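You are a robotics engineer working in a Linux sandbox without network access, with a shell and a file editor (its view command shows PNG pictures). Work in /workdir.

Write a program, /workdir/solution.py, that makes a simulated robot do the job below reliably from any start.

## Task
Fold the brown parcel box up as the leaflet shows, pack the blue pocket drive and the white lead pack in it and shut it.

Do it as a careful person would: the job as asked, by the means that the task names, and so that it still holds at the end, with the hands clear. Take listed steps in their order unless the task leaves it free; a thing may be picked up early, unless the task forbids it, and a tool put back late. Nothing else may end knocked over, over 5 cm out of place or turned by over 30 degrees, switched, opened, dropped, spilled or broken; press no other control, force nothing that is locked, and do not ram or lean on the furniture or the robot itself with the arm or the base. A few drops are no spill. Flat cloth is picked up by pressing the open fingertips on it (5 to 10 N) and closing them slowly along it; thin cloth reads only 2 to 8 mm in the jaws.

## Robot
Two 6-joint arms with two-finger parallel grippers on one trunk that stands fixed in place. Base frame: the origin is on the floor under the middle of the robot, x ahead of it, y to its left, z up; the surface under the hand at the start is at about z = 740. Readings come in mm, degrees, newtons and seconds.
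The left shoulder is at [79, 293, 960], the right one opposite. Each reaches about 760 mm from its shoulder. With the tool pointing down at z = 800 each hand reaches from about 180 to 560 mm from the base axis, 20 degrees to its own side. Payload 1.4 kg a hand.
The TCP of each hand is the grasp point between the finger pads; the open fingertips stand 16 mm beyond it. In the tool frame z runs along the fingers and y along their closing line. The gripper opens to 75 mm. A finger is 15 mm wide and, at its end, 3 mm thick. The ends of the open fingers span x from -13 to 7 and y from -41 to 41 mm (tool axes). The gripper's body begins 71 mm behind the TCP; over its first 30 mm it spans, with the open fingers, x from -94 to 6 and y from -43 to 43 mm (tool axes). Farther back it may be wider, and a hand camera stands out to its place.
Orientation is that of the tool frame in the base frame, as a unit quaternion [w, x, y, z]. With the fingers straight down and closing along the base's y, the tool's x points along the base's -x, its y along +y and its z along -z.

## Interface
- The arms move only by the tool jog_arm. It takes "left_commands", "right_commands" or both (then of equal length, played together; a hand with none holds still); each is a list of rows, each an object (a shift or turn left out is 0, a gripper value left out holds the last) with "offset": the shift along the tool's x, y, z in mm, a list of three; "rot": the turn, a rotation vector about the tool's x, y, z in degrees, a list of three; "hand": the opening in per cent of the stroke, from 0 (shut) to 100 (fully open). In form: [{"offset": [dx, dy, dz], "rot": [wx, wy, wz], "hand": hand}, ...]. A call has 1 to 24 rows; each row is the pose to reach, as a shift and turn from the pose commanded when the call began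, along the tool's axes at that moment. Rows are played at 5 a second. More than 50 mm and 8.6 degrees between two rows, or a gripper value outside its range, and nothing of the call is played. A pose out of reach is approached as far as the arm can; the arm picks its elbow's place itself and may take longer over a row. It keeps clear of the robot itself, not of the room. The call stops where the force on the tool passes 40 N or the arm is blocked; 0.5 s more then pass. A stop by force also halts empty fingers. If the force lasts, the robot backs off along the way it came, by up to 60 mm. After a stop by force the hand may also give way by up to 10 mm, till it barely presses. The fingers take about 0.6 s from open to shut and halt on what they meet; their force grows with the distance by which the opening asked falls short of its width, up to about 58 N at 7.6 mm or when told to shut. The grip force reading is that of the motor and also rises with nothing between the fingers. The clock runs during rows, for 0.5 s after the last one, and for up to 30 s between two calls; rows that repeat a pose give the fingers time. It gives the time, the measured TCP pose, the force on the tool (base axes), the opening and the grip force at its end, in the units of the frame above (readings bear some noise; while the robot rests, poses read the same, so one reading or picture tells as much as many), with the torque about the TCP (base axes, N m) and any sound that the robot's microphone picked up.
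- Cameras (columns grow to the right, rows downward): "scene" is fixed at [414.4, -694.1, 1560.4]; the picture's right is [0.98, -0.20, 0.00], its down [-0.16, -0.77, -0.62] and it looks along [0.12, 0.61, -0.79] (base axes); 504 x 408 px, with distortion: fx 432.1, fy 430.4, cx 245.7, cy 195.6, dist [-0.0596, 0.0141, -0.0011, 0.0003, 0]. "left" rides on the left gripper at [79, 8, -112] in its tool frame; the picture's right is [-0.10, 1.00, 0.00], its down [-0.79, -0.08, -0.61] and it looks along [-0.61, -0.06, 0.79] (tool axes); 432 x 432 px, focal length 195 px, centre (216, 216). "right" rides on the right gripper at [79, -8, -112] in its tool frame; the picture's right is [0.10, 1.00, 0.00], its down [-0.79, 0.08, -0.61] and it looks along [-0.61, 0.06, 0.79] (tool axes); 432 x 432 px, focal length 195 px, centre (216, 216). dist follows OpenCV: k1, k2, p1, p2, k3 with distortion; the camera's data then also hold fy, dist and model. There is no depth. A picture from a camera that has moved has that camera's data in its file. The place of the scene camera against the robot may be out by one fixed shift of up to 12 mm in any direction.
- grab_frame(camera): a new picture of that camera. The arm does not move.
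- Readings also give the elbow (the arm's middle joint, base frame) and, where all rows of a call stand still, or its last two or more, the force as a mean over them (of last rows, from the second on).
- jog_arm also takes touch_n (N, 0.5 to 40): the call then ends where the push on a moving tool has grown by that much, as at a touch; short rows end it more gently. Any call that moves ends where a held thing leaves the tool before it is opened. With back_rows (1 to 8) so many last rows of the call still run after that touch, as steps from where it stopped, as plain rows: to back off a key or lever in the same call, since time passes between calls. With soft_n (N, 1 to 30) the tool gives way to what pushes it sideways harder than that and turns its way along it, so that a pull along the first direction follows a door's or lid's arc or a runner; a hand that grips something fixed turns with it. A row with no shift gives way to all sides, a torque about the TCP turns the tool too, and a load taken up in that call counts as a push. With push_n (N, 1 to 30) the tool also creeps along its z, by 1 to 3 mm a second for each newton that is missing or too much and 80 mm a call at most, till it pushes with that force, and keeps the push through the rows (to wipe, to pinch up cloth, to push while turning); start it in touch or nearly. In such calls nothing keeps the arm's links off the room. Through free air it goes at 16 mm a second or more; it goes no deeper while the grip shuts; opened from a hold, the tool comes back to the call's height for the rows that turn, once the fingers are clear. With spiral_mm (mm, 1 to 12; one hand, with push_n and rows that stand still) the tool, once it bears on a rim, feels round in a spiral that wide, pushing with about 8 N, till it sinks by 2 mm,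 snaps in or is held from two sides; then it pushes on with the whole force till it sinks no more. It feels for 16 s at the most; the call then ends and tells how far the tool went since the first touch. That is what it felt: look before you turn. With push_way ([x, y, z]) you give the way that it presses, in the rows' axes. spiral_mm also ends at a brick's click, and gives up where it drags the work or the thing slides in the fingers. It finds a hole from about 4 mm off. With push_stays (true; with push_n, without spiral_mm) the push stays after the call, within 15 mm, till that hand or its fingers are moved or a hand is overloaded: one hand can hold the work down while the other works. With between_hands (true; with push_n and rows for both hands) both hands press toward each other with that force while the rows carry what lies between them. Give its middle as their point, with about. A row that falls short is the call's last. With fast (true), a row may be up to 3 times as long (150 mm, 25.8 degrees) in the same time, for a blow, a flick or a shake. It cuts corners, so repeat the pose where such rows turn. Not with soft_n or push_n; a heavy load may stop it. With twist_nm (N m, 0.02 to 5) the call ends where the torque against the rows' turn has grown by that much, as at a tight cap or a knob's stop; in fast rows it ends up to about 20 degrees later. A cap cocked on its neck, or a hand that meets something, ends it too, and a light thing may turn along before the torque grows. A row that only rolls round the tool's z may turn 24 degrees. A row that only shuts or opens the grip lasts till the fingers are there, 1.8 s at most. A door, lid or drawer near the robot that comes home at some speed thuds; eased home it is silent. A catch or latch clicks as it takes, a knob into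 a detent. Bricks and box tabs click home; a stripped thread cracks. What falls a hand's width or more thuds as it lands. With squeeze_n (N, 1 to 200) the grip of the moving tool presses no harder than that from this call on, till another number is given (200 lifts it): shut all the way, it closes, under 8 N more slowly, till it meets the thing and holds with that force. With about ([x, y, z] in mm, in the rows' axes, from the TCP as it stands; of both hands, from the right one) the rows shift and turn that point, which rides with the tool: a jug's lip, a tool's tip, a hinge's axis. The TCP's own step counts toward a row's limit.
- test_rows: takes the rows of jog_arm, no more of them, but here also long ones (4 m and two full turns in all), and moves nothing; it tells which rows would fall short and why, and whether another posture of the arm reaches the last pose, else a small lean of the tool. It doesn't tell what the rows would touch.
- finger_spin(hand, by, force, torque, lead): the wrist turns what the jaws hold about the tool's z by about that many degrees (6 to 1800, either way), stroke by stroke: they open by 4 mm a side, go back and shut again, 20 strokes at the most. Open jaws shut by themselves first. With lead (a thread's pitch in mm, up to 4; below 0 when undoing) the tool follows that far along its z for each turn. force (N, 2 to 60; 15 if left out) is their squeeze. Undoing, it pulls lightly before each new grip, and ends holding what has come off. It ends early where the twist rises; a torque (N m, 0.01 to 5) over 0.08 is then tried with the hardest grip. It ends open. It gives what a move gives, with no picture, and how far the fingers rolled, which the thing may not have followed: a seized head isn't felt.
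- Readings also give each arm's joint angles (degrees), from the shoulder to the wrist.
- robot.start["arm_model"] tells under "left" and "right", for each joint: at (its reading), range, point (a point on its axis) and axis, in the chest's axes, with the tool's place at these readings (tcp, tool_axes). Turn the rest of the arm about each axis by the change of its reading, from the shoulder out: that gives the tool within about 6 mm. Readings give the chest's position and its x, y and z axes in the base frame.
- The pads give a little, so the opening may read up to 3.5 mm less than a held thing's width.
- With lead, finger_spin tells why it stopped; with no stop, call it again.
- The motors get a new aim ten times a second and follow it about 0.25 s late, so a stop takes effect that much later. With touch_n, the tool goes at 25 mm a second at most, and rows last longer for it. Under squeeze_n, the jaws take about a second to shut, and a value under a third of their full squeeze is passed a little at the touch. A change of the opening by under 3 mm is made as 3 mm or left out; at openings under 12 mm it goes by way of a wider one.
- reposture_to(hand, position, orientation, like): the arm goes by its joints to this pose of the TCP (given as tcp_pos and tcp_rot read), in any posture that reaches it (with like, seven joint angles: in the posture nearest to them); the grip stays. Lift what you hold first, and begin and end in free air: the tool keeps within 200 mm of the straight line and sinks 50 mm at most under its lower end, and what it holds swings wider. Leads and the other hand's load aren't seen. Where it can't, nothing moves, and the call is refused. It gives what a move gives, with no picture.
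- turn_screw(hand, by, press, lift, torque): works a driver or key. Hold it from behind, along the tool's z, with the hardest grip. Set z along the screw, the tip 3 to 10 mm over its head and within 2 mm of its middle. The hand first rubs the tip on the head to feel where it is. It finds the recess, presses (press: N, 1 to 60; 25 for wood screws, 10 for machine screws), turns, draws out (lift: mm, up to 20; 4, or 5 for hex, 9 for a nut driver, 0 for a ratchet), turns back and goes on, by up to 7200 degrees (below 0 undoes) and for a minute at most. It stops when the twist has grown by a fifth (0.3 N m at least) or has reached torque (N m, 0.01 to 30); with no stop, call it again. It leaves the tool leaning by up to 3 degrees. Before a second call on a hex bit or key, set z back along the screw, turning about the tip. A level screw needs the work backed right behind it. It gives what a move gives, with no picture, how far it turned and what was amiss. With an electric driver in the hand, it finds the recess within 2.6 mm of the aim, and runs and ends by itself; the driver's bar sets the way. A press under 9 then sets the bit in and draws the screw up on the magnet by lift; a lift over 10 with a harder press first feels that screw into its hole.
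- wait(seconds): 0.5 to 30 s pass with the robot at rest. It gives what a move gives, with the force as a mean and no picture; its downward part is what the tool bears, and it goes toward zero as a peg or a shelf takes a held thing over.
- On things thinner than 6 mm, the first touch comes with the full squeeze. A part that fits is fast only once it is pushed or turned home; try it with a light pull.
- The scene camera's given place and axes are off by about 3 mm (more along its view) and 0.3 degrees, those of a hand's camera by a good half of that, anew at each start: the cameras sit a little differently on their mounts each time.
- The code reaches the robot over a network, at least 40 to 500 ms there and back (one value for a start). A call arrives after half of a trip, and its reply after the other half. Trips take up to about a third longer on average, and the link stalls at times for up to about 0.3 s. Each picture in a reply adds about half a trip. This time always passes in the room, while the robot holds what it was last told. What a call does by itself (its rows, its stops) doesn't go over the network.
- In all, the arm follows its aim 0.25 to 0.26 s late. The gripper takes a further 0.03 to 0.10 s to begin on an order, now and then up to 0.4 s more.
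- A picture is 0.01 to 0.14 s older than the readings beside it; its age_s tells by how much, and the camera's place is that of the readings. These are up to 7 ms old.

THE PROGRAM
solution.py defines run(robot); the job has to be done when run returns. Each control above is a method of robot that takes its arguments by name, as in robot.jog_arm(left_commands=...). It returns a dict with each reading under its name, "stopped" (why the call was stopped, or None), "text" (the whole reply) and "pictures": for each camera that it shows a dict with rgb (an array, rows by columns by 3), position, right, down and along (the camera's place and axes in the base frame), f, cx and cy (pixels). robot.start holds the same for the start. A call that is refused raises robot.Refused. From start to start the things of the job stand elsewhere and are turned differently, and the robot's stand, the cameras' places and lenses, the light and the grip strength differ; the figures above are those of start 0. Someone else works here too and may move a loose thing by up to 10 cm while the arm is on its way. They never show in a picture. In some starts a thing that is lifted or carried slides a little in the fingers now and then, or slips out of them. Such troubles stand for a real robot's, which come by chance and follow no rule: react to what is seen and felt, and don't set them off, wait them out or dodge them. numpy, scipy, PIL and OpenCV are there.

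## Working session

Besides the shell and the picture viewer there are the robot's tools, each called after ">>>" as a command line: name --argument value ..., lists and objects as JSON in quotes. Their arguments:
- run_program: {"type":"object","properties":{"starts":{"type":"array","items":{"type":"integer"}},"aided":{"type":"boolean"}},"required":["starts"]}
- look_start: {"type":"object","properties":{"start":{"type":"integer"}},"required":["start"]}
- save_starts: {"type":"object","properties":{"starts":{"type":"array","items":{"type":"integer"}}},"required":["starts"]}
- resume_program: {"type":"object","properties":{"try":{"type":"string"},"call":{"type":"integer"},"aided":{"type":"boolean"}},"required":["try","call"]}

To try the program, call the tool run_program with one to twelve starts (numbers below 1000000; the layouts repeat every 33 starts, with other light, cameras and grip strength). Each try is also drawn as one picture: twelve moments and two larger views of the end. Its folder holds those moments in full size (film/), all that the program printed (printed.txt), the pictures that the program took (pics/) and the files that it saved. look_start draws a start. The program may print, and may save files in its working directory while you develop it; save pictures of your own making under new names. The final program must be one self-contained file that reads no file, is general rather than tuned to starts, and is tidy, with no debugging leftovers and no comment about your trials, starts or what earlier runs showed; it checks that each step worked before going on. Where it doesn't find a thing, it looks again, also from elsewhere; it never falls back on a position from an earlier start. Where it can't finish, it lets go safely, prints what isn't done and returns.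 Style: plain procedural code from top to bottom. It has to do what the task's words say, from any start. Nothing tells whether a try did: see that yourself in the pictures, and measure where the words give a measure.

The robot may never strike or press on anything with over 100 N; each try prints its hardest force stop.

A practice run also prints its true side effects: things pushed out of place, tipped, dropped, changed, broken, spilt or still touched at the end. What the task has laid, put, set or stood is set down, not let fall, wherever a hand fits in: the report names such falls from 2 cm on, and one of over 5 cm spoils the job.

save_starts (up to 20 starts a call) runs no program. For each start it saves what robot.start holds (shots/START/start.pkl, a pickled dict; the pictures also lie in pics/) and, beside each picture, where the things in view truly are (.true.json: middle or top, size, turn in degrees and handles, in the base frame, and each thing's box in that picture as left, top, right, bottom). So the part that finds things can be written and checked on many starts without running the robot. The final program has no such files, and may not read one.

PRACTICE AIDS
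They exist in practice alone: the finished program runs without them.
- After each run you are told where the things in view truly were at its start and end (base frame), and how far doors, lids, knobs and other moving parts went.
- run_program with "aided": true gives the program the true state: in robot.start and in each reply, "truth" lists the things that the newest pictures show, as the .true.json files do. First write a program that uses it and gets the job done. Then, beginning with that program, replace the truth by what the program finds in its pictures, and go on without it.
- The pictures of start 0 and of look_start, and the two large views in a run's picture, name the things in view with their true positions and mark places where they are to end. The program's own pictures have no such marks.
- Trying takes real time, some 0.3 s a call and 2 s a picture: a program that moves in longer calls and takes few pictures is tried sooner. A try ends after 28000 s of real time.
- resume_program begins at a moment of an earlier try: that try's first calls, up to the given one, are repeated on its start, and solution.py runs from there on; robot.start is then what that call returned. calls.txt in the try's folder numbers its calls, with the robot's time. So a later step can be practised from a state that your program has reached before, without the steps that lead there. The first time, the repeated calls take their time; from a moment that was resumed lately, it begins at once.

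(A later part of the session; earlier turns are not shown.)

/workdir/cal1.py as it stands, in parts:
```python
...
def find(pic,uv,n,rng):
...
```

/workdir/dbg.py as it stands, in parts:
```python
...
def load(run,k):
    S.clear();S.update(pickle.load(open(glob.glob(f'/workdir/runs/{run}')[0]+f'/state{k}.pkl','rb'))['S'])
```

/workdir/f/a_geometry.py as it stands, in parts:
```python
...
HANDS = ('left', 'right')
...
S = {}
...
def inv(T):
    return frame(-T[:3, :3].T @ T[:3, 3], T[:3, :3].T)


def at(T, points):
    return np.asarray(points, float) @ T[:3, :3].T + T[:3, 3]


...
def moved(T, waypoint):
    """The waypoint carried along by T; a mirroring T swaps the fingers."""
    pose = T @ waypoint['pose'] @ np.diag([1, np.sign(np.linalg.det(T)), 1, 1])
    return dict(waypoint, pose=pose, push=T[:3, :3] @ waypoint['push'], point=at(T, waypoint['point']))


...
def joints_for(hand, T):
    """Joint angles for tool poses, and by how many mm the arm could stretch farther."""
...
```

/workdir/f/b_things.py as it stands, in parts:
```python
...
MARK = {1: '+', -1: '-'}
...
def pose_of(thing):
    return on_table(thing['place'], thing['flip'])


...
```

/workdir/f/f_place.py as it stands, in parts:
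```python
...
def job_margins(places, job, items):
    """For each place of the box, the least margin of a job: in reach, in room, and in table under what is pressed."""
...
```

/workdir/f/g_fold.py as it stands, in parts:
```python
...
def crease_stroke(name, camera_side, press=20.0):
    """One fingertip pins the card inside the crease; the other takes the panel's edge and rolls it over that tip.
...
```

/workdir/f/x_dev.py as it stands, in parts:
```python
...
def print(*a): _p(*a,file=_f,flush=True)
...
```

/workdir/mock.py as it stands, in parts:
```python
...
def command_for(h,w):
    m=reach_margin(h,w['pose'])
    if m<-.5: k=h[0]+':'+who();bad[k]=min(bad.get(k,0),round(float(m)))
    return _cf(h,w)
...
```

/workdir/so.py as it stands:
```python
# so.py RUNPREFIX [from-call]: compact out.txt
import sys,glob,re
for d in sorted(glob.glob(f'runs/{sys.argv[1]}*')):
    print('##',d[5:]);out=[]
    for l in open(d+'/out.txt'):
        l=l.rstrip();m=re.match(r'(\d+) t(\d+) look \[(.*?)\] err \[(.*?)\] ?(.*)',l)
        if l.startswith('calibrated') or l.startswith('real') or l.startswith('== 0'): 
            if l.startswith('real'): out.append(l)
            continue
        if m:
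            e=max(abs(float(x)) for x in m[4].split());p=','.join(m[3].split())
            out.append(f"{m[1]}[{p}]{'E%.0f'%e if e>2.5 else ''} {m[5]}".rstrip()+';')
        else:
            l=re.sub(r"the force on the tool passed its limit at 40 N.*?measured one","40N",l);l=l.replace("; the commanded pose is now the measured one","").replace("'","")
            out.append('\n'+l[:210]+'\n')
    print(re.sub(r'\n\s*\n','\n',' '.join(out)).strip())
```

```bash
cd /workdir && cat cl.py; python3 cl.py 073_start33 580 596 back lid flap wing+ wing- 'back ear+' 'back ear-'; python3 cl.py 073_start34 582 597 back lid flap wing+ wing- 'back ear+' 'back ear-';  python3 cl.py 073_start41 576 591 back lid flap wing+ wing- 'back ear+' 'back ear-'; python3 cl.py 073_start49 661 677 back lid flap wing+ wing- 'back ear+' 'back ear-'; grep -h "== 8" runs/073*/out.txt
```

```text
# cl.py RUNPREFIX n0 n1 : list calls
import sys,glob,pickle,numpy as np
np.set_printoptions(suppress=True,linewidth=220,precision=0)
d=(glob.glob(f"runs/{sys.argv[1]}") or glob.glob(f"runs/{sys.argv[1]}*"))[0];C=pickle.load(open(d+'/calls.pkl','rb'));a,b=int(sys.argv[2]),int(sys.argv[3]);keys=sys.argv[4:] 
def v(x): return '('+','.join(f'{t:.0f}' for t in x)+')'
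for c in C:
    if a<=c['n']<=b:
        print(c['n'],'t%.0f'%c['t'],'<'.join(c['who'][:2]),' '.join(f"{h[0]} tip{v(t[0])} F{v(t[1])} g{t[2]:.0f}/{t[3]:.0f}" for h,t in c['tips'].items()),' '.join(f"{k}={c['A'].get(k,0):.0f}" for k in keys),v(c['P']['brown parcel box']) if 'brown parcel box' in c['P'] else '',*c['odd'])
581 t1179 travel:627<park:663 r tip(72,303,187) F(-3,0,0) g75/0 back=29 lid=-1 flap=46 wing+=82 wing-=86 back ear+=92 back ear-=92 (397,-81,175,1,0)
582 t1182 travel:627<go_to:632 l tip(1,-77,100) F(-7,1,-3) g0/20 back=29 lid=-1 flap=46 wing+=82 wing-=86 back ear+=92 back ear-=92 (397,-81,175,1,0)
583 t1184 act:1521<shut_lid:1524 l tip(-0,-81,46) F(3,-2,8) g0/20 back=29 lid=-1 flap=46 wing+=82 wing-=86 back ear+=92 back ear-=92 (397,-81,175,1,0)
584 t1189 travel:627<go_to:632 r tip(-1,347,153) F(2,-2,-0) g0/40 back=29 lid=-1 flap=46 wing+=82 wing-=86 back ear+=92 back ear-=92 (397,-81,175,1,0)
585 t1194 act:1521<shut_lid:1524 r tip(-0,88,140) F(4,1,-1) g0/40 back=85 lid=7 flap=46 wing+=82 wing-=86 back ear+=92 back ear-=92 (397,-81,175,1,0)
586 t1198 act:1521<shut_lid:1524 r tip(0,52,72) F(4,15,15) g75/0 back=91 lid=41 flap=46 wing+=79 wing-=86 back ear+=104 back ear-=104 (398,-68,175,1,0)
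587 t1203 act:1521<shut_lid:1524 l tip(1,-52,105) F(3,-2,0) g0/20 back=91 lid=41 flap=46 wing+=78 wing-=86 back ear+=108 back ear-=108 (398,-62,175,1,0)
588 t1206 act:1521<shut_lid:1524 l tip(-0,-57,64) F(0,-0,1) g0/20 r tip(1,39,62) F(-0,6,16) g75/0 back=91 lid=41 flap=46 wing+=76 wing-=86 back ear+=106 back ear-=106 (399,-35,175,1,0)
589 t1207 act:1521<shut_lid:1524 l tip(-3,-150,99) F(1,-0,-2) g0/19 back=91 lid=41 flap=46 wing+=76 wing-=86 back ear+=106 back ear-=106 (399,-35,175,1,0)
590 t1211 act:1521<shut_lid:1524 r tip(1,88,128) F(-0,-0,-2) g75/0 back=62 lid=23 flap=46 wing+=76 wing-=86 back ear+=92 back ear-=106 (400,-15,175,1,0)
591 t1212 rise:651<view_from:714 l tip(-5,-150,109) F(0,-0,-2) g0/20 back=62 lid=23 flap=46 wing+=76 wing-=86 back ear+=92 back ear-=93 (400,-15,175,1,0)
592 t1215 travel:627<view_from:715 l tip(1,-130,109) F(6,-1,1) g75/0 back=62 lid=23 flap=46 wing+=76 wing-=86 back ear+=92 back ear-=93 (400,-15,175,1,0)
594 t1219 travel:627<view_from:715 r tip(1,130,110) F(-2,0,0) g75/0 back=53 lid=22 flap=50 wing+=76 wing-=86 back ear+=92 back ear-=93 (400,-15,175,1,0)
596 t1223 travel:627<park:663 l tip(137,-450,189) F(-3,-0,0) g75/0 back=53 lid=22 flap=50 wing+=76 wing-=86 back ear+=92 back ear-=93 (400,-15,175,1,0)
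583 t1194 travel:627<park:663 r tip(146,370,191) F(-3,0,-0) g75/0 back=27 lid=-1 flap=46 wing+=84 wing-=86 back ear+=97 back ear-=92 (436,-14,-180,1,0)
584 t1197 travel:627<go_to:632 l tip(-1,-80,102) F(1,-0,2) g11/0 back=27 lid=-1 flap=46 wing+=84 wing-=86 back ear+=97 back ear-=92 (436,-14,-180,1,0)
585 t1199 act:1521<shut_lid:1524 l tip(-1,-88,34) F(4,-0,1) g0/11 back=27 lid=-1 flap=46 wing+=84 wing-=86 back ear+=97 back ear-=92 (436,-14,-180,1,0)
586 t1202 travel:627<go_to:632 r tip(-0,350,145) F(2,-2,0) g0/44 back=27 lid=-1 flap=46 wing+=84 wing-=86 back ear+=97 back ear-=92 (436,-14,-180,1,0)
587 t1207 act:1521<shut_lid:1524 r tip(1,89,142) F(1,2,1) g0/44 back=80 lid=7 flap=46 wing+=84 wing-=86 back ear+=97 back ear-=92 (436,-7,180,1,0)
588 t1211 act:1521<shut_lid:1524 r tip(1,55,72) F(4,9,10) g75/0 back=91 lid=41 flap=46 wing+=82 wing-=86 back ear+=102 back ear-=101 (436,-2,-180,1,0)
589 t1216 act:1521<shut_lid:1524 l tip(-0,-52,107) F(3,-0,1) g0/11 back=91 lid=41 flap=46 wing+=78 wing-=86 back ear+=107 back ear-=106 (436,3,-180,1,0)
590 t1218 act:1521<shut_lid:1524 l tip(0,-58,65) F(2,1,1) g0/11 r tip(2,39,67) F(-1,8,19) g75/2 back=91 lid=41 flap=46 wing+=77 wing-=86 back ear+=108 back ear-=108 (434,24,-179,1,0)
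591 t1220 act:1521<shut_lid:1524 l tip(-0,-152,97) F(1,0,-1) g0/11 back=91 lid=41 flap=46 wing+=76 wing-=86 back ear+=109 back ear-=108 (434,25,-179,1,0)
592 t1223 act:1521<shut_lid:1524 r tip(-1,87,127) F(6,0,-2) g75/0 back=67 lid=25 flap=46 wing+=76 wing-=86 back ear+=98 back ear-=93 (433,35,-179,1,0)
593 t1224 rise:651<view_from:714 l tip(-0,-153,108) F(0,0,-2) g0/10 back=67 lid=25 flap=46 wing+=76 wing-=86 back ear+=98 back ear-=93 (433,35,-179,1,0)
594 t1228 travel:627<view_from:715 l tip(2,-131,110) F(-1,-0,-1) g75/0 back=67 lid=25 flap=46 wing+=76 wing-=86 back ear+=98 back ear-=93 (433,35,-179,1,0)
596 t1232 travel:627<view_from:715 r tip(0,129,111) F(-4,-0,0) g75/0 back=57 lid=24 flap=52 wing+=76 wing-=86 back ear+=98 back ear-=93 (433,35,-179,1,0)
577 t1204 travel:627<go_to:632 r tip(1,-78,100) F(3,1,1) g0/38 back=22 lid=-1 flap=45 wing+=86 wing-=88 back ear+=90 back ear-=92 (347,-65,-13,1,0)
578 t1206 act:1521<shut_lid:1524 r tip(-1,-81,47) F(2,-0,8) g0/38 back=22 lid=-1 flap=45 wing+=86 wing-=88 back ear+=90 back ear-=92 (347,-65,-13,1,0)
579 t1212 travel:627<go_to:632 l tip(-1,355,127) F(1,-3,0) g0/20 back=22 lid=-1 flap=45 wing+=86 wing-=88 back ear+=90 back ear-=92 (347,-65,-13,1,0)
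580 t1217 act:1521<shut_lid:1524 l tip(-0,97,147) F(5,1,0) g0/20 back=81 lid=7 flap=45 wing+=86 wing-=88 back ear+=90 back ear-=92 (347,-65,-13,1,0)
581 t1222 act:1521<shut_lid:1524 l tip(-1,53,64) F(5,1,3) g73/0 back=90 lid=58 flap=45 wing+=88 wing-=88 back ear+=90 back ear-=92 (347,-65,-12,1,0)
582 t1226 act:1521<shut_lid:1524 r tip(1,-59,103) F(-1,-5,0) g0/38 back=89 lid=61 flap=93 wing+=88 wing-=88 back ear+=90 back ear-=92 (347,-65,-12,1,0)
583 t1229 act:1521<shut_lid:1524 l tip(1,59,51) F(1,11,13) g72/0 r tip(2,-59,75) F(-1,-18,13) g0/38 back=86 lid=79 flap=78 wing+=88 wing-=88 back ear+=89 back ear-=89 (349,-58,-12,1,0)
584 t1230 act:1521<shut_lid:1524 r tip(1,-151,99) F(-0,-0,-1) g0/38 back=90 lid=79 flap=50 wing+=88 wing-=88 back ear+=90 back ear-=90 (348,-59,-12,1,0)
585 t1234 act:1521<shut_lid:1524 l tip(-2,90,126) F(-7,-1,-1) g73/0 back=64 lid=56 flap=38 wing+=87 wing-=88 back ear+=89 back ear-=89 (347,-62,-13,1,0)
586 t1235 rise:651<view_from:714 r tip(3,-152,108) F(0,1,-2) g0/38 back=64 lid=56 flap=38 wing+=87 wing-=88 back ear+=89 back ear-=89 (347,-62,-13,1,0)
587 t1240 travel:627<view_from:715 r tip(1,-131,110) F(-2,0,-0) g75/0 back=64 lid=56 flap=38 wing+=87 wing-=88 back ear+=89 back ear-=89 (347,-62,-13,1,0)
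589 t1244 travel:627<view_from:715 l tip(0,131,109) F(-3,-1,-0) g73/0 back=52 lid=48 flap=39 wing+=86 wing-=88 back ear+=89 back ear-=89 (347,-62,-13,1,0)
591 t1246 rise:651<act:1519 r tip(2,-135,226) F(1,0,-3) g75/0 back=52 lid=48 flap=39 wing+=86 wing-=88 back ear+=89 back ear-=89 (347,-62,-13,1,0)
662 t1427 travel:627<park:663 r tip(168,378,189) F(-2,0,-0) g75/0 back=28 lid=-0 flap=45 wing+=85 wing-=84 back ear+=92 back ear-=93 (472,-5,180,1,0)
663 t1431 travel:627<go_to:632 l tip(-1,-78,100) F(7,-0,1) g0/33 back=28 lid=-0 flap=45 wing+=85 wing-=84 back ear+=92 back ear-=93 (472,-5,180,1,0)
664 t1433 act:1521<shut_lid:1524 l tip(-2,-86,32) F(-7,-1,-2) g0/33 back=28 lid=-0 flap=45 wing+=85 wing-=84 back ear+=92 back ear-=93 (472,-5,180,1,0)
665 t1435 travel:627<go_to:632 r tip(0,349,150) F(1,-0,1) g0/39 back=28 lid=-0 flap=45 wing+=85 wing-=84 back ear+=92 back ear-=93 (472,-5,180,1,0)
666 t1441 act:1521<shut_lid:1524 r tip(-1,88,141) F(-0,1,2) g0/40 back=85 lid=7 flap=45 wing+=85 wing-=84 back ear+=92 back ear-=93 (472,-5,180,1,0)
667 t1445 act:1521<shut_lid:1524 r tip(-1,53,65) F(1,1,4) g75/1 back=91 lid=54 flap=45 wing+=88 wing-=86 back ear+=92 back ear-=93 (472,2,180,1,0)
668 t1449 act:1521<shut_lid:1524 l tip(0,-55,103) F(-3,-4,0) g0/33 back=84 lid=66 flap=97 wing+=88 wing-=87 back ear+=91 back ear-=90 (472,-2,-180,1,0)
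669 t1452 act:1521<shut_lid:1524 l tip(1,-60,63) F(-0,-4,1) g0/33 r tip(-0,56,47) F(3,4,3) g75/0 back=86 lid=83 flap=92 wing+=88 wing-=87 back ear+=89 back ear-=89 (473,-9,180,1,0)
670 t1454 act:1521<shut_lid:1524 l tip(-1,-150,99) F(1,1,-1) g0/33 back=86 lid=83 flap=92 wing+=88 wing-=87 back ear+=89 back ear-=89 (473,-9,180,1,0)
671 t1457 act:1521<shut_lid:1524 r tip(-0,90,125) F(0,1,-2) g75/0 back=87 lid=91 flap=88 wing+=88 wing-=88 back ear+=89 back ear-=90 (473,-7,180,1,0)
672 t1458 rise:651<view_from:714 l tip(-1,-150,109) F(-0,-1,-2) g0/32 back=87 lid=91 flap=88 wing+=88 wing-=88 back ear+=89 back ear-=90 (473,-7,180,1,0)
673 t1462 travel:627<view_from:715 l tip(1,-130,109) F(-4,1,-0) g75/0 back=87 lid=91 flap=88 wing+=88 wing-=88 back ear+=89 back ear-=90 (473,-7,180,1,0)
675 t1466 travel:627<view_from:715 r tip(1,130,110) F(3,0,-0) g75/0 back=87 lid=91 flap=88 wing+=88 wing-=88 back ear+=89 back ear-=90 (473,-7,180,1,0)
677 t1469 travel:627<park:663 l tip(172,-384,189) F(-3,-1,0) g75/0 back=87 lid=91 flap=88 wing+=88 wing-=88 back ear+=89 back ear-=90 (473,-7,180,1,0)
== 8 shut_lid call 567 t 1152.8 B30 be+:92 be-:92 fl46 F90 fe+:90 fe-:90 I98 s+:89 s-:89 T81 w+:83 w-:86
== 8 shut_lid call 569 t 1169.7 B27 be+:97 be-:92 fl46 F90 fe+:90 fe-:90 I98 s+:90 s-:89 T81 w+:84 w-:86
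== 8 shut_lid call 475 t 987.7 B28 be+:92 be-:92 fl46 F89 fe+:90 fe-:90 I94 s+:89 s-:89 T85 w+:83 w-:87
== 8 shut_lid call 572 t 1195.8 B22 be+:90 be-:92 fl45 F89 fe+:90 fe-:90 I89 s+:90 s-:89 T90 w+:86 w-:88
== 8 shut_lid call 648 t 1402.3 B29 be+:92 be-:93 fl45 F90 fe+:90 fe-:90 I98 s+:90 s-:89 T81 w+:85 w-:84
== 8 shut_lid call 644 t 1424.0 B30 be+:92 be-:92 fl47 F89 fe+:90 fe-:90 I89 s+:90 s-:89 T90 w+:89 w-:86
== 8 shut_lid call 509 t 1203.2 B29 be+:92 be-:92 fl46 F90 fe+:90 fe-:90 I98 s+:90 s-:89 T80 w+:85 w-:86
```

View /workdir/runs/073_start33/film.png

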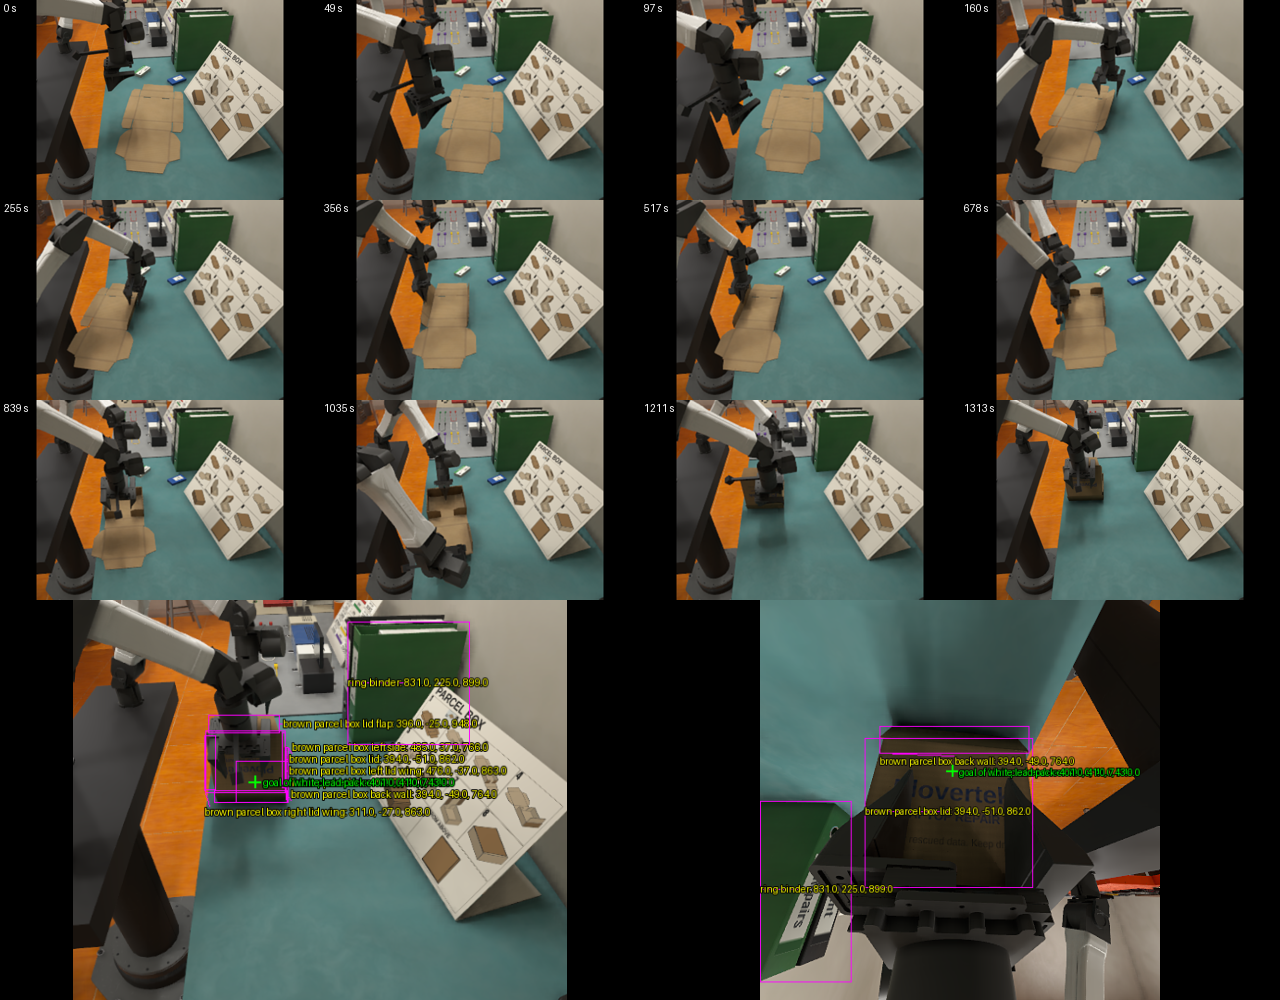

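```bash
cd /workdir && python3 cl.py 073_start41 592 604 back lid flap  'back ear+' 'back ear-' | grep -v "travel\|rise"; python3 cl.py 073_start41 608 620 back lid flap 'back ear+' 'back ear-'| grep -v "travel\|rise"; echo; python3 so.py 073_start55 | cut -c1-1500 | head -8;  python3 cl.py 073_start55 146 153 side+ side- | cut -c1-250; python3 cl.py 073_start55 198 208 side+ side- | cut -c1-420
```

```text
593 t1252 act:1521<shut_lid:1524 r tip(0,-80,47) F(-1,-1,8) g0/40 back=52 lid=48 flap=40 back ear+=89 back ear-=89 (347,-62,-13,1,0)
596 t1264 act:1521<shut_lid:1524 l tip(-0,68,109) F(1,0,2) g19/1 back=62 lid=59 flap=40 back ear+=89 back ear-=89 (347,-62,-13,1,0)
597 t1268 act:1521<shut_lid:1524 l tip(1,45,76) F(1,2,13) g74/0 back=88 lid=75 flap=40 back ear+=91 back ear-=93 (346,-63,-12,1,0)
598 t1273 act:1521<shut_lid:1524 r tip(0,-58,104) F(1,-1,1) g0/39 back=88 lid=76 flap=40 back ear+=91 back ear-=93 (346,-63,-12,1,0)
599 t1275 act:1521<shut_lid:1524 l tip(1,38,67) F(0,2,23) g74/0 r tip(-1,-64,59) F(0,-0,2) g0/40 back=91 lid=86 flap=37 back ear+=91 back ear-=93 (346,-63,-12,1,0)
600 t1277 act:1521<shut_lid:1524 r tip(2,-151,100) F(1,-0,-1) g0/40 back=91 lid=86 flap=37 back ear+=91 back ear-=93 (346,-63,-12,1,0)
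601 t1281 act:1521<shut_lid:1524 l tip(2,88,126) F(0,-0,-1) g75/0 back=62 lid=57 flap=38 back ear+=89 back ear-=88 (346,-63,-12,1,0)
609 t1299 act:1521<shut_lid:1524 r tip(-0,-81,47) F(1,-2,8) g0/44 back=52 lid=52 flap=38 back ear+=89 back ear-=88 (346,-63,-12,1,0)
612 t1310 act:1521<shut_lid:1524 l tip(-0,68,108) F(5,0,2) g19/0 back=60 lid=62 flap=38 back ear+=89 back ear-=88 (346,-63,-12,1,0)
613 t1314 act:1521<shut_lid:1524 l tip(2,46,75) F(3,2,13) g73/0 back=87 lid=77 flap=39 back ear+=91 back ear-=93 (346,-65,-12,1,0)
614 t1319 act:1521<shut_lid:1524 r tip(-1,-58,104) F(-0,-2,1) g0/44 back=87 lid=77 flap=38 back ear+=91 back ear-=93 (346,-65,-12,1,0)
615 t1322 act:1521<shut_lid:1524 l tip(2,38,67) F(1,3,22) g74/0 r tip(0,-65,60) F(0,-0,2) g0/44 back=91 lid=86 flap=38 back ear+=91 back ear-=93 (346,-65,-12,1,0)
616 t1324 act:1521<shut_lid:1524 r tip(-0,-152,98) F(-1,0,-0) g0/44 back=91 lid=86 flap=37 back ear+=91 back ear-=93 (346,-65,-12,1,0)
617 t1327 act:1521<shut_lid:1524 l tip(-1,89,128) F(-0,1,-2) g75/0 back=61 lid=57 flap=38 back ear+=89 back ear-=89 (346,-65,-12,1,0)

## 073_start55
== 1 clear_the_table call 49 t 103.2
== 2 fold_sides call 49 t 103.2
 51[477,-114,210] s-=-1(0); 59[402,-128,204]; 67[400,-129,205] s-=19(18); 75[389,-135,205] s-=37(35); 83[389,-136,206] s-=69(67) fe-=5(-1) be-=-1(-1); 91[375,-144,207] s-=76(76) fe-=-2(-1) be-=-0(-1); 99[367,-150,207] s-=81(80) fe-=-3(-1) be-=-1(-1); 109[411,-65,186]; 119[400,-68,188] s-=83(82) fe-=-1(0) be-=1(0); 121[400,-68,188] s+=-0(0); 130[408,23,198]; 138[407,24,198] s+=10(11); 
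  !! 141 [act:1159, fold_alone:1163] [stopped in row 16 (left hand): the held thing left the tool]
  !! 142 [act:1159, fold_alone:1163] [stopped in row 1 (left hand): the held thing left the tool]
 148[413,28,198] s+=28(29); 
  !! 151 [act:1159, fold_alone:1163] [stopped in row 16 (left hand): the force on the tool passed its limit at 55 N (the readings are from after the stop)]
146 t313 anchor:605<travel:618  side+=29 side-=82 (416,25,-162,1,0)
147 t315 travel:627<view_from:715 l tip(2,-71,108) F(-4,3,-0) g75/0 side+=29 side-=82 (416,25,-162,1,0)
149 t317 travel:627<go_to:632 l tip(98,-2,79) F(1,-2,1) g75/0 side+=29 side-=82 (416,25,-162,1,0)
150 t320 act:1156<fold_alone:1163 l tip(100,-1,-3) F(-0,3,16) g75/0 side+=29 side-=82 (416,25,-162,1,0)
151 t324 act:1159<fold_alone:1163 l tip(16,82,16) F(-7,3,9) g21/0 side+=125 side-=81 (468,-17,-159,1,0) stopped in row 16 (left hand): the force on the tool passed its limit at 55 N (the readings are from after the stop); the commanded pose is now th
152 t328 back_off:675<fold_alone:1163 l tip(97,6,-3) F(-2,4,6) g75/1 side+=50 side-=81 (445,18,-162,1,0)
153 t330 back_off:675<fold_alone:1163 l tip(101,-9,85) F(-1,-0,-1) g75/0 side+=50 side-=81 (441,21,-162,1,0)
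198 t414 rise:651<view_from:714 r tip(100,1,110) F(0,-0,-1) g38/0 side+=54 side-=81 (422,36,-163,2,0)
199 t416 travel:627<view_from:715 r tip(2,91,112) F(3,1,-1) g75/0 side+=54 side-=81 (422,36,-163,2,0)
201 t421 travel:627<park:663 r tip(238,367,188) F(-2,2,0) g75/0 side+=54 side-=81 (422,36,-163,2,0)
202 t424 travel:627<go_to:632 l tip(84,-1,96) F(2,-4,-0) g75/0 side+=54 side-=81 (422,36,-163,2,0)
203 t427 act:1156<fold_alone:1163 l tip(86,-0,-2) F(-1,3,12) g75/0 side+=54 side-=81 (422,36,-163,1,0)
204 t431 act:1159<fold_alone:1163 l tip(9,81,20) F(-11,10,-2) g37/0 side+=76 side-=79 (505,-2,-159,1,0) stopped in row 15 (left hand): the force on the tool passed its limit at 62 N (the readings are from after the stop); the commanded pose is now the measured one
205 t432 back_off:675<fold_alone:1163 l tip(14,66,2) F(2,-5,-4) g28/0 side+=56 side-=79 (531,3,-161,1,0) stopped in row 3 (left hand): the force on the tool passed its limit at 40 N (the readings are from after the stop); the commanded pose is now the measured one
206 t433 back_off:675<fold_alone:1163 l tip(15,63,1) F(6,-6,-4) g31/0 side+=56 side-=79 (531,3,-161,1,0) left hand out of reach, approached as far as the arm can: row 1 (row 1: joint 3, 4 at its end (1 is at the shoulder); short by 26.0 mm and 7.0 degrees)
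207 t434 rise:651<view_from:714 l tip(13,63,13) F(6,-7,-4) g75/0 side+=56 side-=79 (531,3,-161,1,0) left hand out of reach, approached as far as the arm can: row 1 (row 1: joint 3, 4 at its end (1 is at the shoulder); short by 17.0 mm and 0.0 degrees)
208 t435 back_off:675<fold_alone:1163 l tip(11,65,15) F(7,-6,-6) g75/0 side+=56 side-=79 (531,3,-161,1,0) left hand out of reach, approached as far as the arm can: row 1 (row 1: joint 3, 4 at its end (1 is at the shoulder); short by 33.0 mm and 0.0 degrees)
```

```bash
cd /workdir && python3 cl.py 073_start53 349 440 front top inner side+ side- 'front ear+' 'front ear-' | grep -v "travel\|rise\|let_go\|hold" | cut -c1-215; grep -n "F=" runs/073_start53/out.txt | cut -c1-150
```

```text
352 t774 lock:1395<fold_front:1405 l tip(7,-75,65) F(0,-3,5) g38/0 front=94 top=28 inner=12 side+=81 side-=79 front ear+=126 front ear-=120 (370,101,180,1,0)
353 t778 lock:1395<fold_front:1405 l tip(7,-72,39) F(1,0,10) g38/2 front=88 top=88 inner=12 side+=91 side-=92 front ear+=111 front ear-=113 (370,101,180,1,0)
354 t781 lock:1396<fold_front:1405 l tip(12,-74,41) F(-4,-3,20) g38/0 front=88 top=85 inner=17 side+=92 side-=92 front ear+=109 front ear-=111 (370,101,180,1,0) stopped in row 12 (left hand): the force on the tool p
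355 t782 back_off:675<fold_front:1405 l tip(9,-72,47) F(0,-3,16) g33/0 front=91 top=85 inner=10 side+=90 side-=91 front ear+=108 front ear-=110 (370,101,180,1,0) stopped in row 3 (left hand): the force on the tool p
356 t787 back_off:675<fold_front:1405 l tip(8,-78,55) F(-2,-1,0) g38/0 front=86 top=64 inner=6 side+=83 side-=82 front ear+=92 front ear-=96 (370,101,180,1,0)
357 t792 back_off:675<fold_front:1405 l tip(11,-203,85) F(-1,-0,-2) g38/0 front=51 top=51 inner=4 side+=82 side-=81 front ear+=88 front ear-=95 (370,101,180,1,0)
358 t793 back_off:675<fold_front:1405 l tip(11,-203,85) F(-1,0,-1) g38/0 front=51 top=51 inner=4 side+=82 side-=81 front ear+=88 front ear-=95 (370,101,180,1,0)
359 t796 back_off:675<fold_front:1405 r tip(-13,23,125) F(-0,-0,-2) g0/9 front=51 top=51 inner=4 side+=82 side-=81 front ear+=88 front ear-=95 (370,101,180,1,0)
370 t819 lock:1395<fold_front:1405 l tip(7,-60,61) F(-1,-4,21) g37/0 front=92 top=64 inner=3 side+=83 side-=82 front ear+=106 front ear-=105 (370,101,180,1,0)
371 t823 lock:1395<fold_front:1405 l tip(12,-92,40) F(-1,-14,31) g38/1 front=44 top=110 inner=5 side+=91 side-=90 front ear+=90 front ear-=92 (370,101,180,1,0)
372 t824 lock:1396<fold_front:1405 l tip(8,-91,46) F(-3,-5,16) g28/0 front=44 top=108 inner=8 side+=90 side-=89 front ear+=97 front ear-=98 (370,100,180,1,0) stopped in row 2 (left hand): the force on the tool passe
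373 t825 back_off:675<fold_front:1405 l tip(9,-92,45) F(0,-3,12) g38/0 front=45 top=109 inner=7 side+=87 side-=86 front ear+=98 front ear-=100 (369,100,180,1,0) stopped in row 1 (left hand): the force on the tool pa
374 t826 back_off:675<fold_front:1405 l tip(10,-91,46) F(-2,-4,11) g38/0 front=45 top=107 inner=8 side+=86 side-=85 front ear+=99 front ear-=101 (369,100,-180,1,0) stopped in row 2 (left hand): the force on the tool
375 t832 back_off:675<fold_front:1405 l tip(9,-144,121) F(-1,-1,-2) g38/0 front=49 top=62 inner=4 side+=82 side-=81 front ear+=93 front ear-=95 (368,89,180,1,0)
376 t833 back_off:675<fold_front:1405 l tip(8,-144,121) F(-0,1,-2) g38/0 front=49 top=62 inner=4 side+=82 side-=81 front ear+=93 front ear-=95 (368,89,180,1,0)
377 t835 back_off:675<fold_front:1405 r tip(-13,23,125) F(0,-0,-1) g0/8 front=49 top=62 inner=4 side+=82 side-=81 front ear+=93 front ear-=95 (368,89,180,1,0)
387 t857 lock:1395<fold_front:1405 l tip(7,-70,55) F(1,-0,1) g40/0 front=91 top=57 inner=4 side+=82 side-=81 front ear+=101 front ear-=102 (368,89,180,1,0)
388 t861 lock:1396<fold_front:1405 l tip(9,-74,46) F(-2,-3,17) g33/0 front=91 top=89 inner=12 side+=92 side-=92 front ear+=104 front ear-=106 (368,89,180,1,0) stopped in row 17 (left hand): the force on the tool pas
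389 t862 back_off:675<fold_front:1405 l tip(13,-71,45) F(3,-2,10) g32/0 front=91 top=90 inner=11 side+=91 side-=92 front ear+=101 front ear-=104 (365,88,-180,1,0) stopped in row 2 (left hand): the force on the tool 
390 t868 back_off:675<fold_front:1405 l tip(8,-158,101) F(3,1,-1) g75/0 front=41 top=59 inner=4 side+=82 side-=81 front ear+=91 front ear-=93 (368,62,-180,2,0)
391 t870 back_off:675<fold_front:1405 r tip(-11,23,125) F(0,-1,-2) g0/12 front=41 top=59 inner=4 side+=82 side-=81 front ear+=91 front ear-=93 (368,62,-180,2,0)
402 t894 lock:1395<fold_front:1405 l tip(8,-70,55) F(1,-1,1) g40/0 front=92 top=56 inner=4 side+=82 side-=81 front ear+=101 front ear-=102 (369,62,-180,1,0)
403 t898 lock:1396<fold_front:1405 l tip(10,-74,46) F(-4,-2,17) g34/0 front=90 top=90 inner=12 side+=91 side-=92 front ear+=103 front ear-=106 (367,61,-180,1,0) stopped in row 17 (left hand): the force on the tool p
404 t900 back_off:675<fold_front:1405 l tip(11,-74,46) F(0,-5,14) g33/0 front=91 top=89 inner=12 side+=91 side-=92 front ear+=103 front ear-=105 (367,61,-180,1,0) stopped in row 2 (left hand): the force on the tool 
405 t905 back_off:675<fold_front:1405 l tip(11,-159,95) F(-0,0,-2) g75/0 front=50 top=61 inner=5 side+=82 side-=81 front ear+=93 front ear-=95 (367,60,-180,2,0)
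406 t908 back_off:675<fold_front:1405 r tip(-9,25,120) F(0,-0,-1) g0/0 front=50 top=61 inner=5 side+=82 side-=81 front ear+=93 front ear-=95 (367,60,-180,2,0)
417 t932 lock:1395<fold_front:1405 l tip(8,-70,55) F(2,-1,2) g40/0 front=91 top=56 inner=5 side+=82 side-=81 front ear+=99 front ear-=101 (366,60,-180,1,0)
418 t936 lock:1396<fold_front:1405 l tip(9,-74,45) F(-3,-2,17) g35/0 front=89 top=88 inner=19 side+=90 side-=92 front ear+=97 front ear-=102 (366,60,-180,1,0) stopped in row 17 (left hand): the force on the tool pas
419 t937 back_off:675<fold_front:1405 l tip(10,-74,45) F(-2,-3,12) g33/0 front=91 top=88 inner=18 side+=90 side-=92 front ear+=97 front ear-=102 (366,60,-180,1,0) stopped in row 2 (left hand): the force on the tool 
420 t942 back_off:675<fold_front:1405 l tip(7,-158,100) F(2,1,-1) g75/0 front=52 top=61 inner=9 side+=82 side-=81 front ear+=93 front ear-=95 (366,59,-179,1,0)
421 t945 back_off:675<fold_front:1405 r tip(-11,22,120) F(-0,-1,0) g0/0 front=52 top=61 inner=9 side+=82 side-=81 front ear+=93 front ear-=95 (366,59,-179,1,0)
432 t969 lock:1395<fold_front:1405 l tip(8,-69,56) F(1,-1,1) g40/1 front=92 top=56 inner=9 side+=82 side-=81 front ear+=102 front ear-=103 (366,59,-179,1,0)
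433 t974 lock:1396<fold_front:1405 l tip(7,-69,10) F(2,-1,-1) g26/3 front=90 top=98 inner=58 side+=90 side-=90 front ear+=90 front ear-=91 (366,59,-179,1,0)
434 t979 lock:1397<fold_front:1405 l tip(7,-78,10) F(4,-2,-0) g9/21 front=90 top=81 inner=99 side+=89 side-=89 front ear+=90 front ear-=90 (366,59,-179,2,0) heard: click, click
435 t982 lock:1398<fold_front:1405 l tip(9,-126,114) F(-0,0,-2) g75/0 front=90 top=81 inner=98 side+=89 side-=89 front ear+=90 front ear-=90 (366,59,-179,1,0)
38:307 t679 look [385 102 173] err [0.2 0.3 0. ] F=1(0)
40:330 t728 look [374  97 180] err [ 0.6  0.5 -0.4] F=3(0) T=-4(0)
41:345 t758 look [374  97 180] err [ 0.5  0.7 -0.4] F=32(30) T=-3(1)
42:348 t760 look [374  96 180] err [ 0.2  0.4 -0.3] F=31(30) T=-3(1)
46:366 t804 look [373  95 180] err [ 0.2 -1.2 -0.4] F=50(51) T=3(51) I=57(4)
51:383 t843 look [371  83 180] err [ 0.4 -0.9 -0.4] F=48(49) T=25(62) I=47(4)
55:398 t880 look [371  56 180] err [ 1.  -1.3 -0.2] F=39(41) T=10(59) I=57(4)
59:413 t918 look [370  55 180] err [ 0.1 -0.3  0.1] F=50(50) T=20(61) I=49(5)
63:428 t956 look [369  54 180] err [ 0.4 -0.  -0.6] F=50(52) T=30(61) I=46(9)
```

```bash
cd /workdir && cat > grepc.py <<'E'
# grepc.py RUNGLOB who-substring keys...
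import sys,glob,pickle,numpy as np
def v(x): return '('+','.join(f'{t:.0f}' for t in x)+')'
for d in sorted(glob.glob(f"runs/{sys.argv[1]}*")):
    print(d[5:]);k=0
    for c in pickle.load(open(d+'/calls.pkl','rb')):
        if any(c['who'][0].startswith(w) and '<'.join(c['who']).find(sys.argv[2].split('<')[-1])>=0 for w in sys.argv[2].split('<')[0].split(',')):
            k+=1
            if k<=int(sys.argv[3]): print(' ',c['n'],c['who'][0],' '.join(f"{h[0]}{v(t[0])} F{v(t[1])} g{t[2]:.0f}" for h,t in c['tips'].items()),'/'.join(f"{c['A'].get(k,0):.0f}" for k in sys.argv[4:]),'click' if 'click' in str(c['odd']) else '','STOP' if 'limit' in str(c['odd']) else '')
E
python3 grepc.py '07[023]_*' 'lock<fold_front' 5 front top inner side+ side- 'front ear+' 'front ear-' | grep -v "lock:139[8]\|lock:1379"; cat dbg.py
```

```text
070_start0
  323 lock:1376 l(5,-72,63) F(2,-2,6) g38 94/32/13/78/78/112/112  
  324 lock:1376 l(7,-80,39) F(-1,-5,16) g38 74/93/14/90/90/89/89  
  325 lock:1377 l(6,-69,9) F(3,-3,-2) g27 88/84/74/89/89/90/90  
  326 lock:1378 l(4,-79,6) F(2,-1,-6) g9 90/82/99/89/89/90/90 click 
070_start16
  381 lock:1376 l(6,-73,67) F(-0,-2,6) g38 94/25/13/78/79/109/113  
  382 lock:1376 l(6,-79,38) F(-4,-3,16) g38 75/92/15/90/90/89/90  
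  383 lock:1377 l(7,-68,9) F(-9,7,-4) g27 88/85/74/89/89/90/90  
  384 lock:1378 l(5,-77,7) F(5,-3,-5) g9 90/81/100/89/89/90/90 click 
070_start2
  330 lock:1376 l(6,-75,66) F(2,-3,6) g38 95/23/13/78/77/115/113  
  331 lock:1376 l(7,-79,39) F(-1,-4,16) g38 76/92/15/90/90/90/91  
  332 lock:1377 l(6,-68,9) F(-2,2,-2) g27 88/86/72/89/89/90/90  
  333 lock:1378 l(5,-78,10) F(2,-1,1) g8 90/70/110/88/88/90/90  
070_start20
  403 lock:1376 l(7,-75,66) F(0,-3,7) g38 95/27/12/78/78/118/115  
  404 lock:1376 l(7,-76,38) F(0,-1,10) g38 82/93/13/91/91/97/97  
  405 lock:1377 l(7,-70,10) F(-2,-0,-3) g27 89/96/60/90/90/90/90  
  406 lock:1378 l(7,-79,10) F(-0,-1,-0) g9 90/78/102/89/89/90/90  
070_start22
070_start3
  460 lock:1376 r(8,-75,65) F(2,-1,6) g38 94/26/12/79/78/117/112  
  461 lock:1376 r(8,-76,37) F(3,-1,9) g38 83/93/12/91/91/97/96  
  462 lock:1377 r(8,-69,10) F(2,-2,-1) g27 89/96/60/90/90/90/90  
  463 lock:1378 r(8,-77,10) F(-3,1,-0) g9 90/81/100/89/89/90/90 click 
072_start3
  339 lock:1395 r(8,-75,66) F(3,-3,4) g38 93/28/12/81/82/112/121  
  340 lock:1395 r(8,-79,39) F(1,-6,16) g38 76/92/14/90/90/93/92  
  341 lock:1396 r(7,-69,11) F(-1,-1,-0) g27 89/84/73/89/89/90/90  
  342 lock:1397 r(8,-78,8) F(-2,-0,0) g9 90/80/100/89/89/90/90 click 
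073_start33
  394 lock:1395 l(5,-72,64) F(2,-3,6) g38 93/32/13/81/81/113/115  
  395 lock:1395 l(7,-81,38) F(1,-7,18) g38 71/92/16/90/90/90/90  
  396 lock:1396 l(6,-70,7) F(2,-2,-3) g26 88/77/82/88/88/90/90  
  397 lock:1397 l(6,-78,9) F(2,-1,0) g9 90/74/106/88/88/90/90  
073_start34
  354 lock:1395 l(6,-72,67) F(1,-2,5) g38 93/25/13/82/81/109/108  
  355 lock:1395 l(7,-76,37) F(3,-3,13) g38 75/92/16/90/90/89/89  
  356 lock:1396 l(6,-72,30) F(1,1,1) g25 86/64/79/89/89/89/89  
  357 lock:1396 l(5,-69,7) F(0,1,-2) g26 88/73/86/88/88/90/90  
  358 lock:1397 l(6,-79,9) F(-4,3,-2) g9 90/69/111/88/88/90/90  
073_start35
  313 lock:1395 l(6,-74,66) F(6,-4,6) g38 93/28/12/81/81/119/117  
  314 lock:1395 l(7,-81,39) F(0,-6,18) g38 74/93/14/90/90/92/93  
  315 lock:1396 l(6,-69,9) F(2,-3,-2) g26 88/80/79/88/88/90/90  
  316 lock:1397 l(5,-78,8) F(-4,3,0) g9 90/80/101/89/89/90/90  
073_start41
  404 lock:1395 r(7,-74,67) F(-4,-1,4) g38 94/25/13/80/80/117/114  
  405 lock:1395 r(6,-73,37) F(1,2,8) g38 85/90/12/91/91/105/105  
  406 lock:1396 r(7,-69,10) F(5,-2,-1) g28 88/76/80/88/88/89/89  
  407 lock:1397 r(7,-78,9) F(-1,1,-4) g9 90/81/100/89/89/90/90 click 
073_start49
  406 lock:1395 l(7,-74,66) F(2,-3,6) g38 93/27/13/82/81/114/111  
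  407 lock:1395 l(8,-80,38) F(-1,-5,14) g38 75/94/13/90/90/89/90  
  408 lock:1396 l(6,-68,10) F(-0,-0,-2) g27 88/83/75/89/89/90/90  
  409 lock:1397 l(5,-77,6) F(-5,3,-2) g9 90/81/99/89/89/90/90 click 
073_start53
  352 lock:1395 l(7,-75,65) F(0,-3,5) g38 94/28/12/81/79/126/120  
  353 lock:1395 l(7,-72,39) F(1,0,10) g38 88/88/12/91/92/111/113  
  354 lock:1396 l(12,-74,41) F(-4,-3,20) g38 88/85/17/92/92/109/111  STOP
  370 lock:1395 l(7,-60,61) F(-1,-4,21) g37 92/64/3/83/82/106/105  
  371 lock:1395 l(12,-92,40) F(-1,-14,31) g38 44/110/5/91/90/90/92  
073_start55
073_start58
  343 lock:1395 l(7,-73,62) F(-5,-0,4) g38 93/34/12/81/81/119/115  
  344 lock:1395 l(8,-78,38) F(3,-5,15) g38 77/94/12/90/90/95/96  
  345 lock:1396 l(8,-68,10) F(7,-4,-2) g27 88/68/90/88/88/89/89  
  346 lock:1397 l(7,-77,9) F(-5,3,-0) g9 90/80/100/89/89/90/90 click 
import sys,glob,pickle,os,time
for f in sorted(glob.glob('/workdir/f/*.py')):
    if '/x_' not in f: exec(compile(open(f).read(),f,'exec'))
np.set_printoptions(suppress=True,linewidth=200,precision=1)
def load(run,k):
    S.clear();S.update(pickle.load(open(glob.glob(f'/workdir/runs/{run}')[0]+f'/state{k}.pkl','rb'))['S'])
```

```bash
cd /workdir && cat > t8.py <<'E'
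exec(open('dbg.py').read())
load('073_start55',2)
S['box']['place']=np.array([413,28,198.]);S['box']['angles'].update({'side-':83,'side+':28})
for hand in HANDS:
  for side in MARK:
    job={hand:sum(crease_stroke('side+',side),[])}
    print(hand,side,job_margins(S['box']['place'][None],job,S['items']))
down,pinned,out=crease_stroke('side+',-1)
B=pose_of(S['box'])
for w in pinned:
    w=moved(B,w);c=command_for('left',w)
    print(joints_for('left',w['pose'])[0],joints_for('left',c)[0],joints_for('left',c)[1].round(),at(inv(B),c[:3,3]),round(w['jaws']))
E
python3 t8.py; python3 - <<'E'
import pickle
C=pickle.load(open('/workdir/runs/073_start55/calls.pkl','rb'))
for c in C:
    if 139<=c['n']<=145 or 131<=c['n']<=135: print(c['n'],c['who'][0],c['tips'],c['P']['brown parcel box'])
E
ls runs/073_start55; python3 so.py 073_start55 | cut -c1-900 | sed -n 8,12p
```

```text
left 1 [-40.4]
left -1 [2.4]
right 1 [-25.3]
right -1 [-26.8]
[-52.3  49.3  86.9  42.8  -2.8  19.7] [-54.2  48.1  89.5  37.    2.2  17.4] 106.0 [120.5  17.9  12.6] 75
[-52.3  49.3  86.9  42.8  -2.8  19.7] [-54.2  48.1  89.5  37.    2.2  17.4] 106.0 [120.5  17.9  12.6] 75
[-52.1  49.3  86.7  42.9  -2.8  19.9] [-54.   48.4  89.5  36.4   2.8  17.5] 106.0 [120.5  18.7  10. ] 53
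[-52.1  49.3  86.7  42.9  -2.8  19.9] [-54.   48.4  89.5  36.4   2.8  17.5] 106.0 [120.5  18.7  10. ] 53
[-52.1  49.3  86.7  42.9  -2.8  19.9] [-54.   48.4  89.5  36.4   2.8  17.5] 106.0 [120.5  18.7  10. ] 53
[-52.1  49.3  86.7  42.9  -2.8  19.9] [-54.   48.4  89.5  36.4   2.8  17.5] 106.0 [120.5  18.7  10. ] 53
[-50.   50.7  83.4  46.8   2.   22.1] [-51.8  49.7  86.4  39.5   6.2  20.1] 98.0 [111.9  19.8  12.7] 50
[-47.9  52.5  79.5  51.    6.6  24.3] [-49.6  51.4  82.8  42.7   9.5  22.7] 89.0 [103.4  21.1  14.4] 49
[-45.9  54.8  75.   55.6  11.1  26.6] [-47.6  53.6  78.7  46.3  12.7  25.5] 78.0 [94.2 22.5 14.8] 47
[-44.   57.8  69.8  60.8  15.4  29.2] [-45.6  56.4  73.9  50.1  15.7  28.5] 67.0 [84.6 23.9 13.8] 45
[-42.1  61.4  63.8  66.6  19.5  31.9] [-43.7  59.8  68.3  54.4  18.5  31.6] 55.0 [74.9 25.1 11.5] 42
[-40.3  65.9  56.5  73.1  23.3  34.9] [-41.9  63.9  61.8  59.3  21.3  35. ] 42.0 [65.5 26.2  7.8] 39
[-38.7  71.4  47.2  80.9  27.   38.1] [-40.2  68.9  53.9  65.1  23.9  38.5] 29.0 [56.5 26.9  2.8] 36
[-37.1  79.3  33.8  91.   30.3  41.5] [-38.6  75.2  43.6  72.2  26.5  42.3] 15.0 [48.3 27.3 -3.6] 33
[-36.9  80.7  31.5  92.1  30.2  41.7] [-38.1  76.1  42.   71.1  24.3  43.1] 13.0 [34.4 29.5 -8.9] 26
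[-36.6  82.2  28.8  93.3  30.1  42. ] [-37.8  77.1  40.4  71.6  24.1  43.3] 12.0 [ 30.9  29.6 -11.4] 19
[-36.4  84.1  25.5  94.9  30.   42.3] [-37.6  78.2  38.7  72.2  23.9  43.6] 10.0 [ 27.4  29.8 -13.9] 14
[-36.1  86.7  20.7  97.2  29.9  42.5] [-37.3  79.4  36.9  72.8  23.6  43.9] 8.0 [ 23.9  29.9 -16.4] 14
[-36.1  86.7  20.7  97.2  29.9  42.5] [-37.3  79.4  36.9  72.8  23.6  43.9] 8.0 [ 23.9  29.9 -16.4] 14
131 travel:627 {'left': (array([106.55916766,   1.450919  ,  54.95334277]), array([ 1.27068979, -2.92495256,  0.6       ]), 70.1, 0.0)} [ 412.   21. -162.    2.    0.]
132 act:1156 {'left': (array([109.06586545,  -1.08340334,  -2.52869477]), array([-0.8207485 ,  2.36143429, 15.4       ]), 70.1, 0.1)} [ 412.   21. -162.    2.    0.]
133 act:1159 {'left': (array([90.01668642,  0.63002413, 10.84775909]), array([-1.66602591,  1.68652236, 20.4       ]), 44.3, 0.1)} [ 411.   21. -163.    2.    0.]
134 act:1160 {'left': (array([112.39811167,  -0.62174453,  90.04778433]), array([-0.06485339,  0.12567433, -1.4       ]), 75.0, 0.1)} [ 411.   21. -163.    1.    0.]
135 rise:651 {'left': (array([112.27884424,  -1.56080534, 106.5100569 ]), array([ 1.48977886, -0.26562934, -1.4       ]), 75.0, 0.0)} [ 411.   21. -163.    1.    0.]
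139 travel:627 {'left': (array([102.27582107,  -0.19683826,  66.31301192]), array([ 1.41413097, -4.12434645,  0.1       ]), 75.0, 0.0)} [ 411.   21. -163.    1.    0.]
140 act:1156 {'left': (array([103.73972902,  -0.78863556,  -2.39856095]), array([ 0.08822705,  2.91070713, 14.5       ]), 75.0, 0.0)} [ 411.   21. -163.    1.    0.]
141 act:1159 {'left': (array([92.05616976, -1.00122483, 18.26277868]), array([ 4.50996497, -6.26579731,  1.2       ]), 42.6, 0.0)} [ 417.   24. -162.    1.    0.]
142 act:1159 {'left': (array([92.15830761, -1.5716477 , 16.77563121]), array([0.03037266, 0.09527592, 0.4       ]), 42.6, 0.0)} [ 416.   25. -162.    1.    0.]
143 act:1159 {'left': (array([89.77927058,  1.16890654,  9.96638717]), array([ 0.75262447, -1.91925934, 24.4       ]), 43.8, 0.1)} [ 416.   25. -162.    2.    0.]
144 act:1160 {'left': (array([108.74075855,   0.35572009,  85.22283244]), array([-0.76509831,  2.86786063, -0.7       ]), 75.0, 0.0)} [ 416.   25. -162.    1.    0.]
145 rise:651 {'left': (array([113.35754677,   0.29031519,  99.54768116]), array([-0.67524736,  0.84500947, -1.        ]), 75.0, 0.0)} [ 416.   25. -162.    1.    0.]
calls.pkl
calls.txt
film
film.png
looks.pkl
out.txt
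pics
printed.txt
shots.pkl
solution.py
state0.pkl
state1.pkl
state2.pkl
  !! 151 [act:1159, fold_alone:1163] [stopped in row 16 (left hand): the force on the tool passed its limit at 55 N (the readings are from after the stop)]
Folding the side+: stopped in row 16 (left hand): the force on the tool passed its limit at 55 N (the readings are from after the stop).
 157[437,23,198] s+=52(50); 168[412,32,199]; 176[418,34,197]; 184[417,38,197]; 192[418,39,197]; 200[418,41,198]; 
  !! 204 [act:1159, fold_alone:1163] [stopped in row 15 (left hand): the force on the tool passed its limit at 62 N (the readings are from after the stop)]
Folding the side+: stopped in row 15 (left hand): the force on the tool passed its limit at 62 N (the readings are from after the stop).
```

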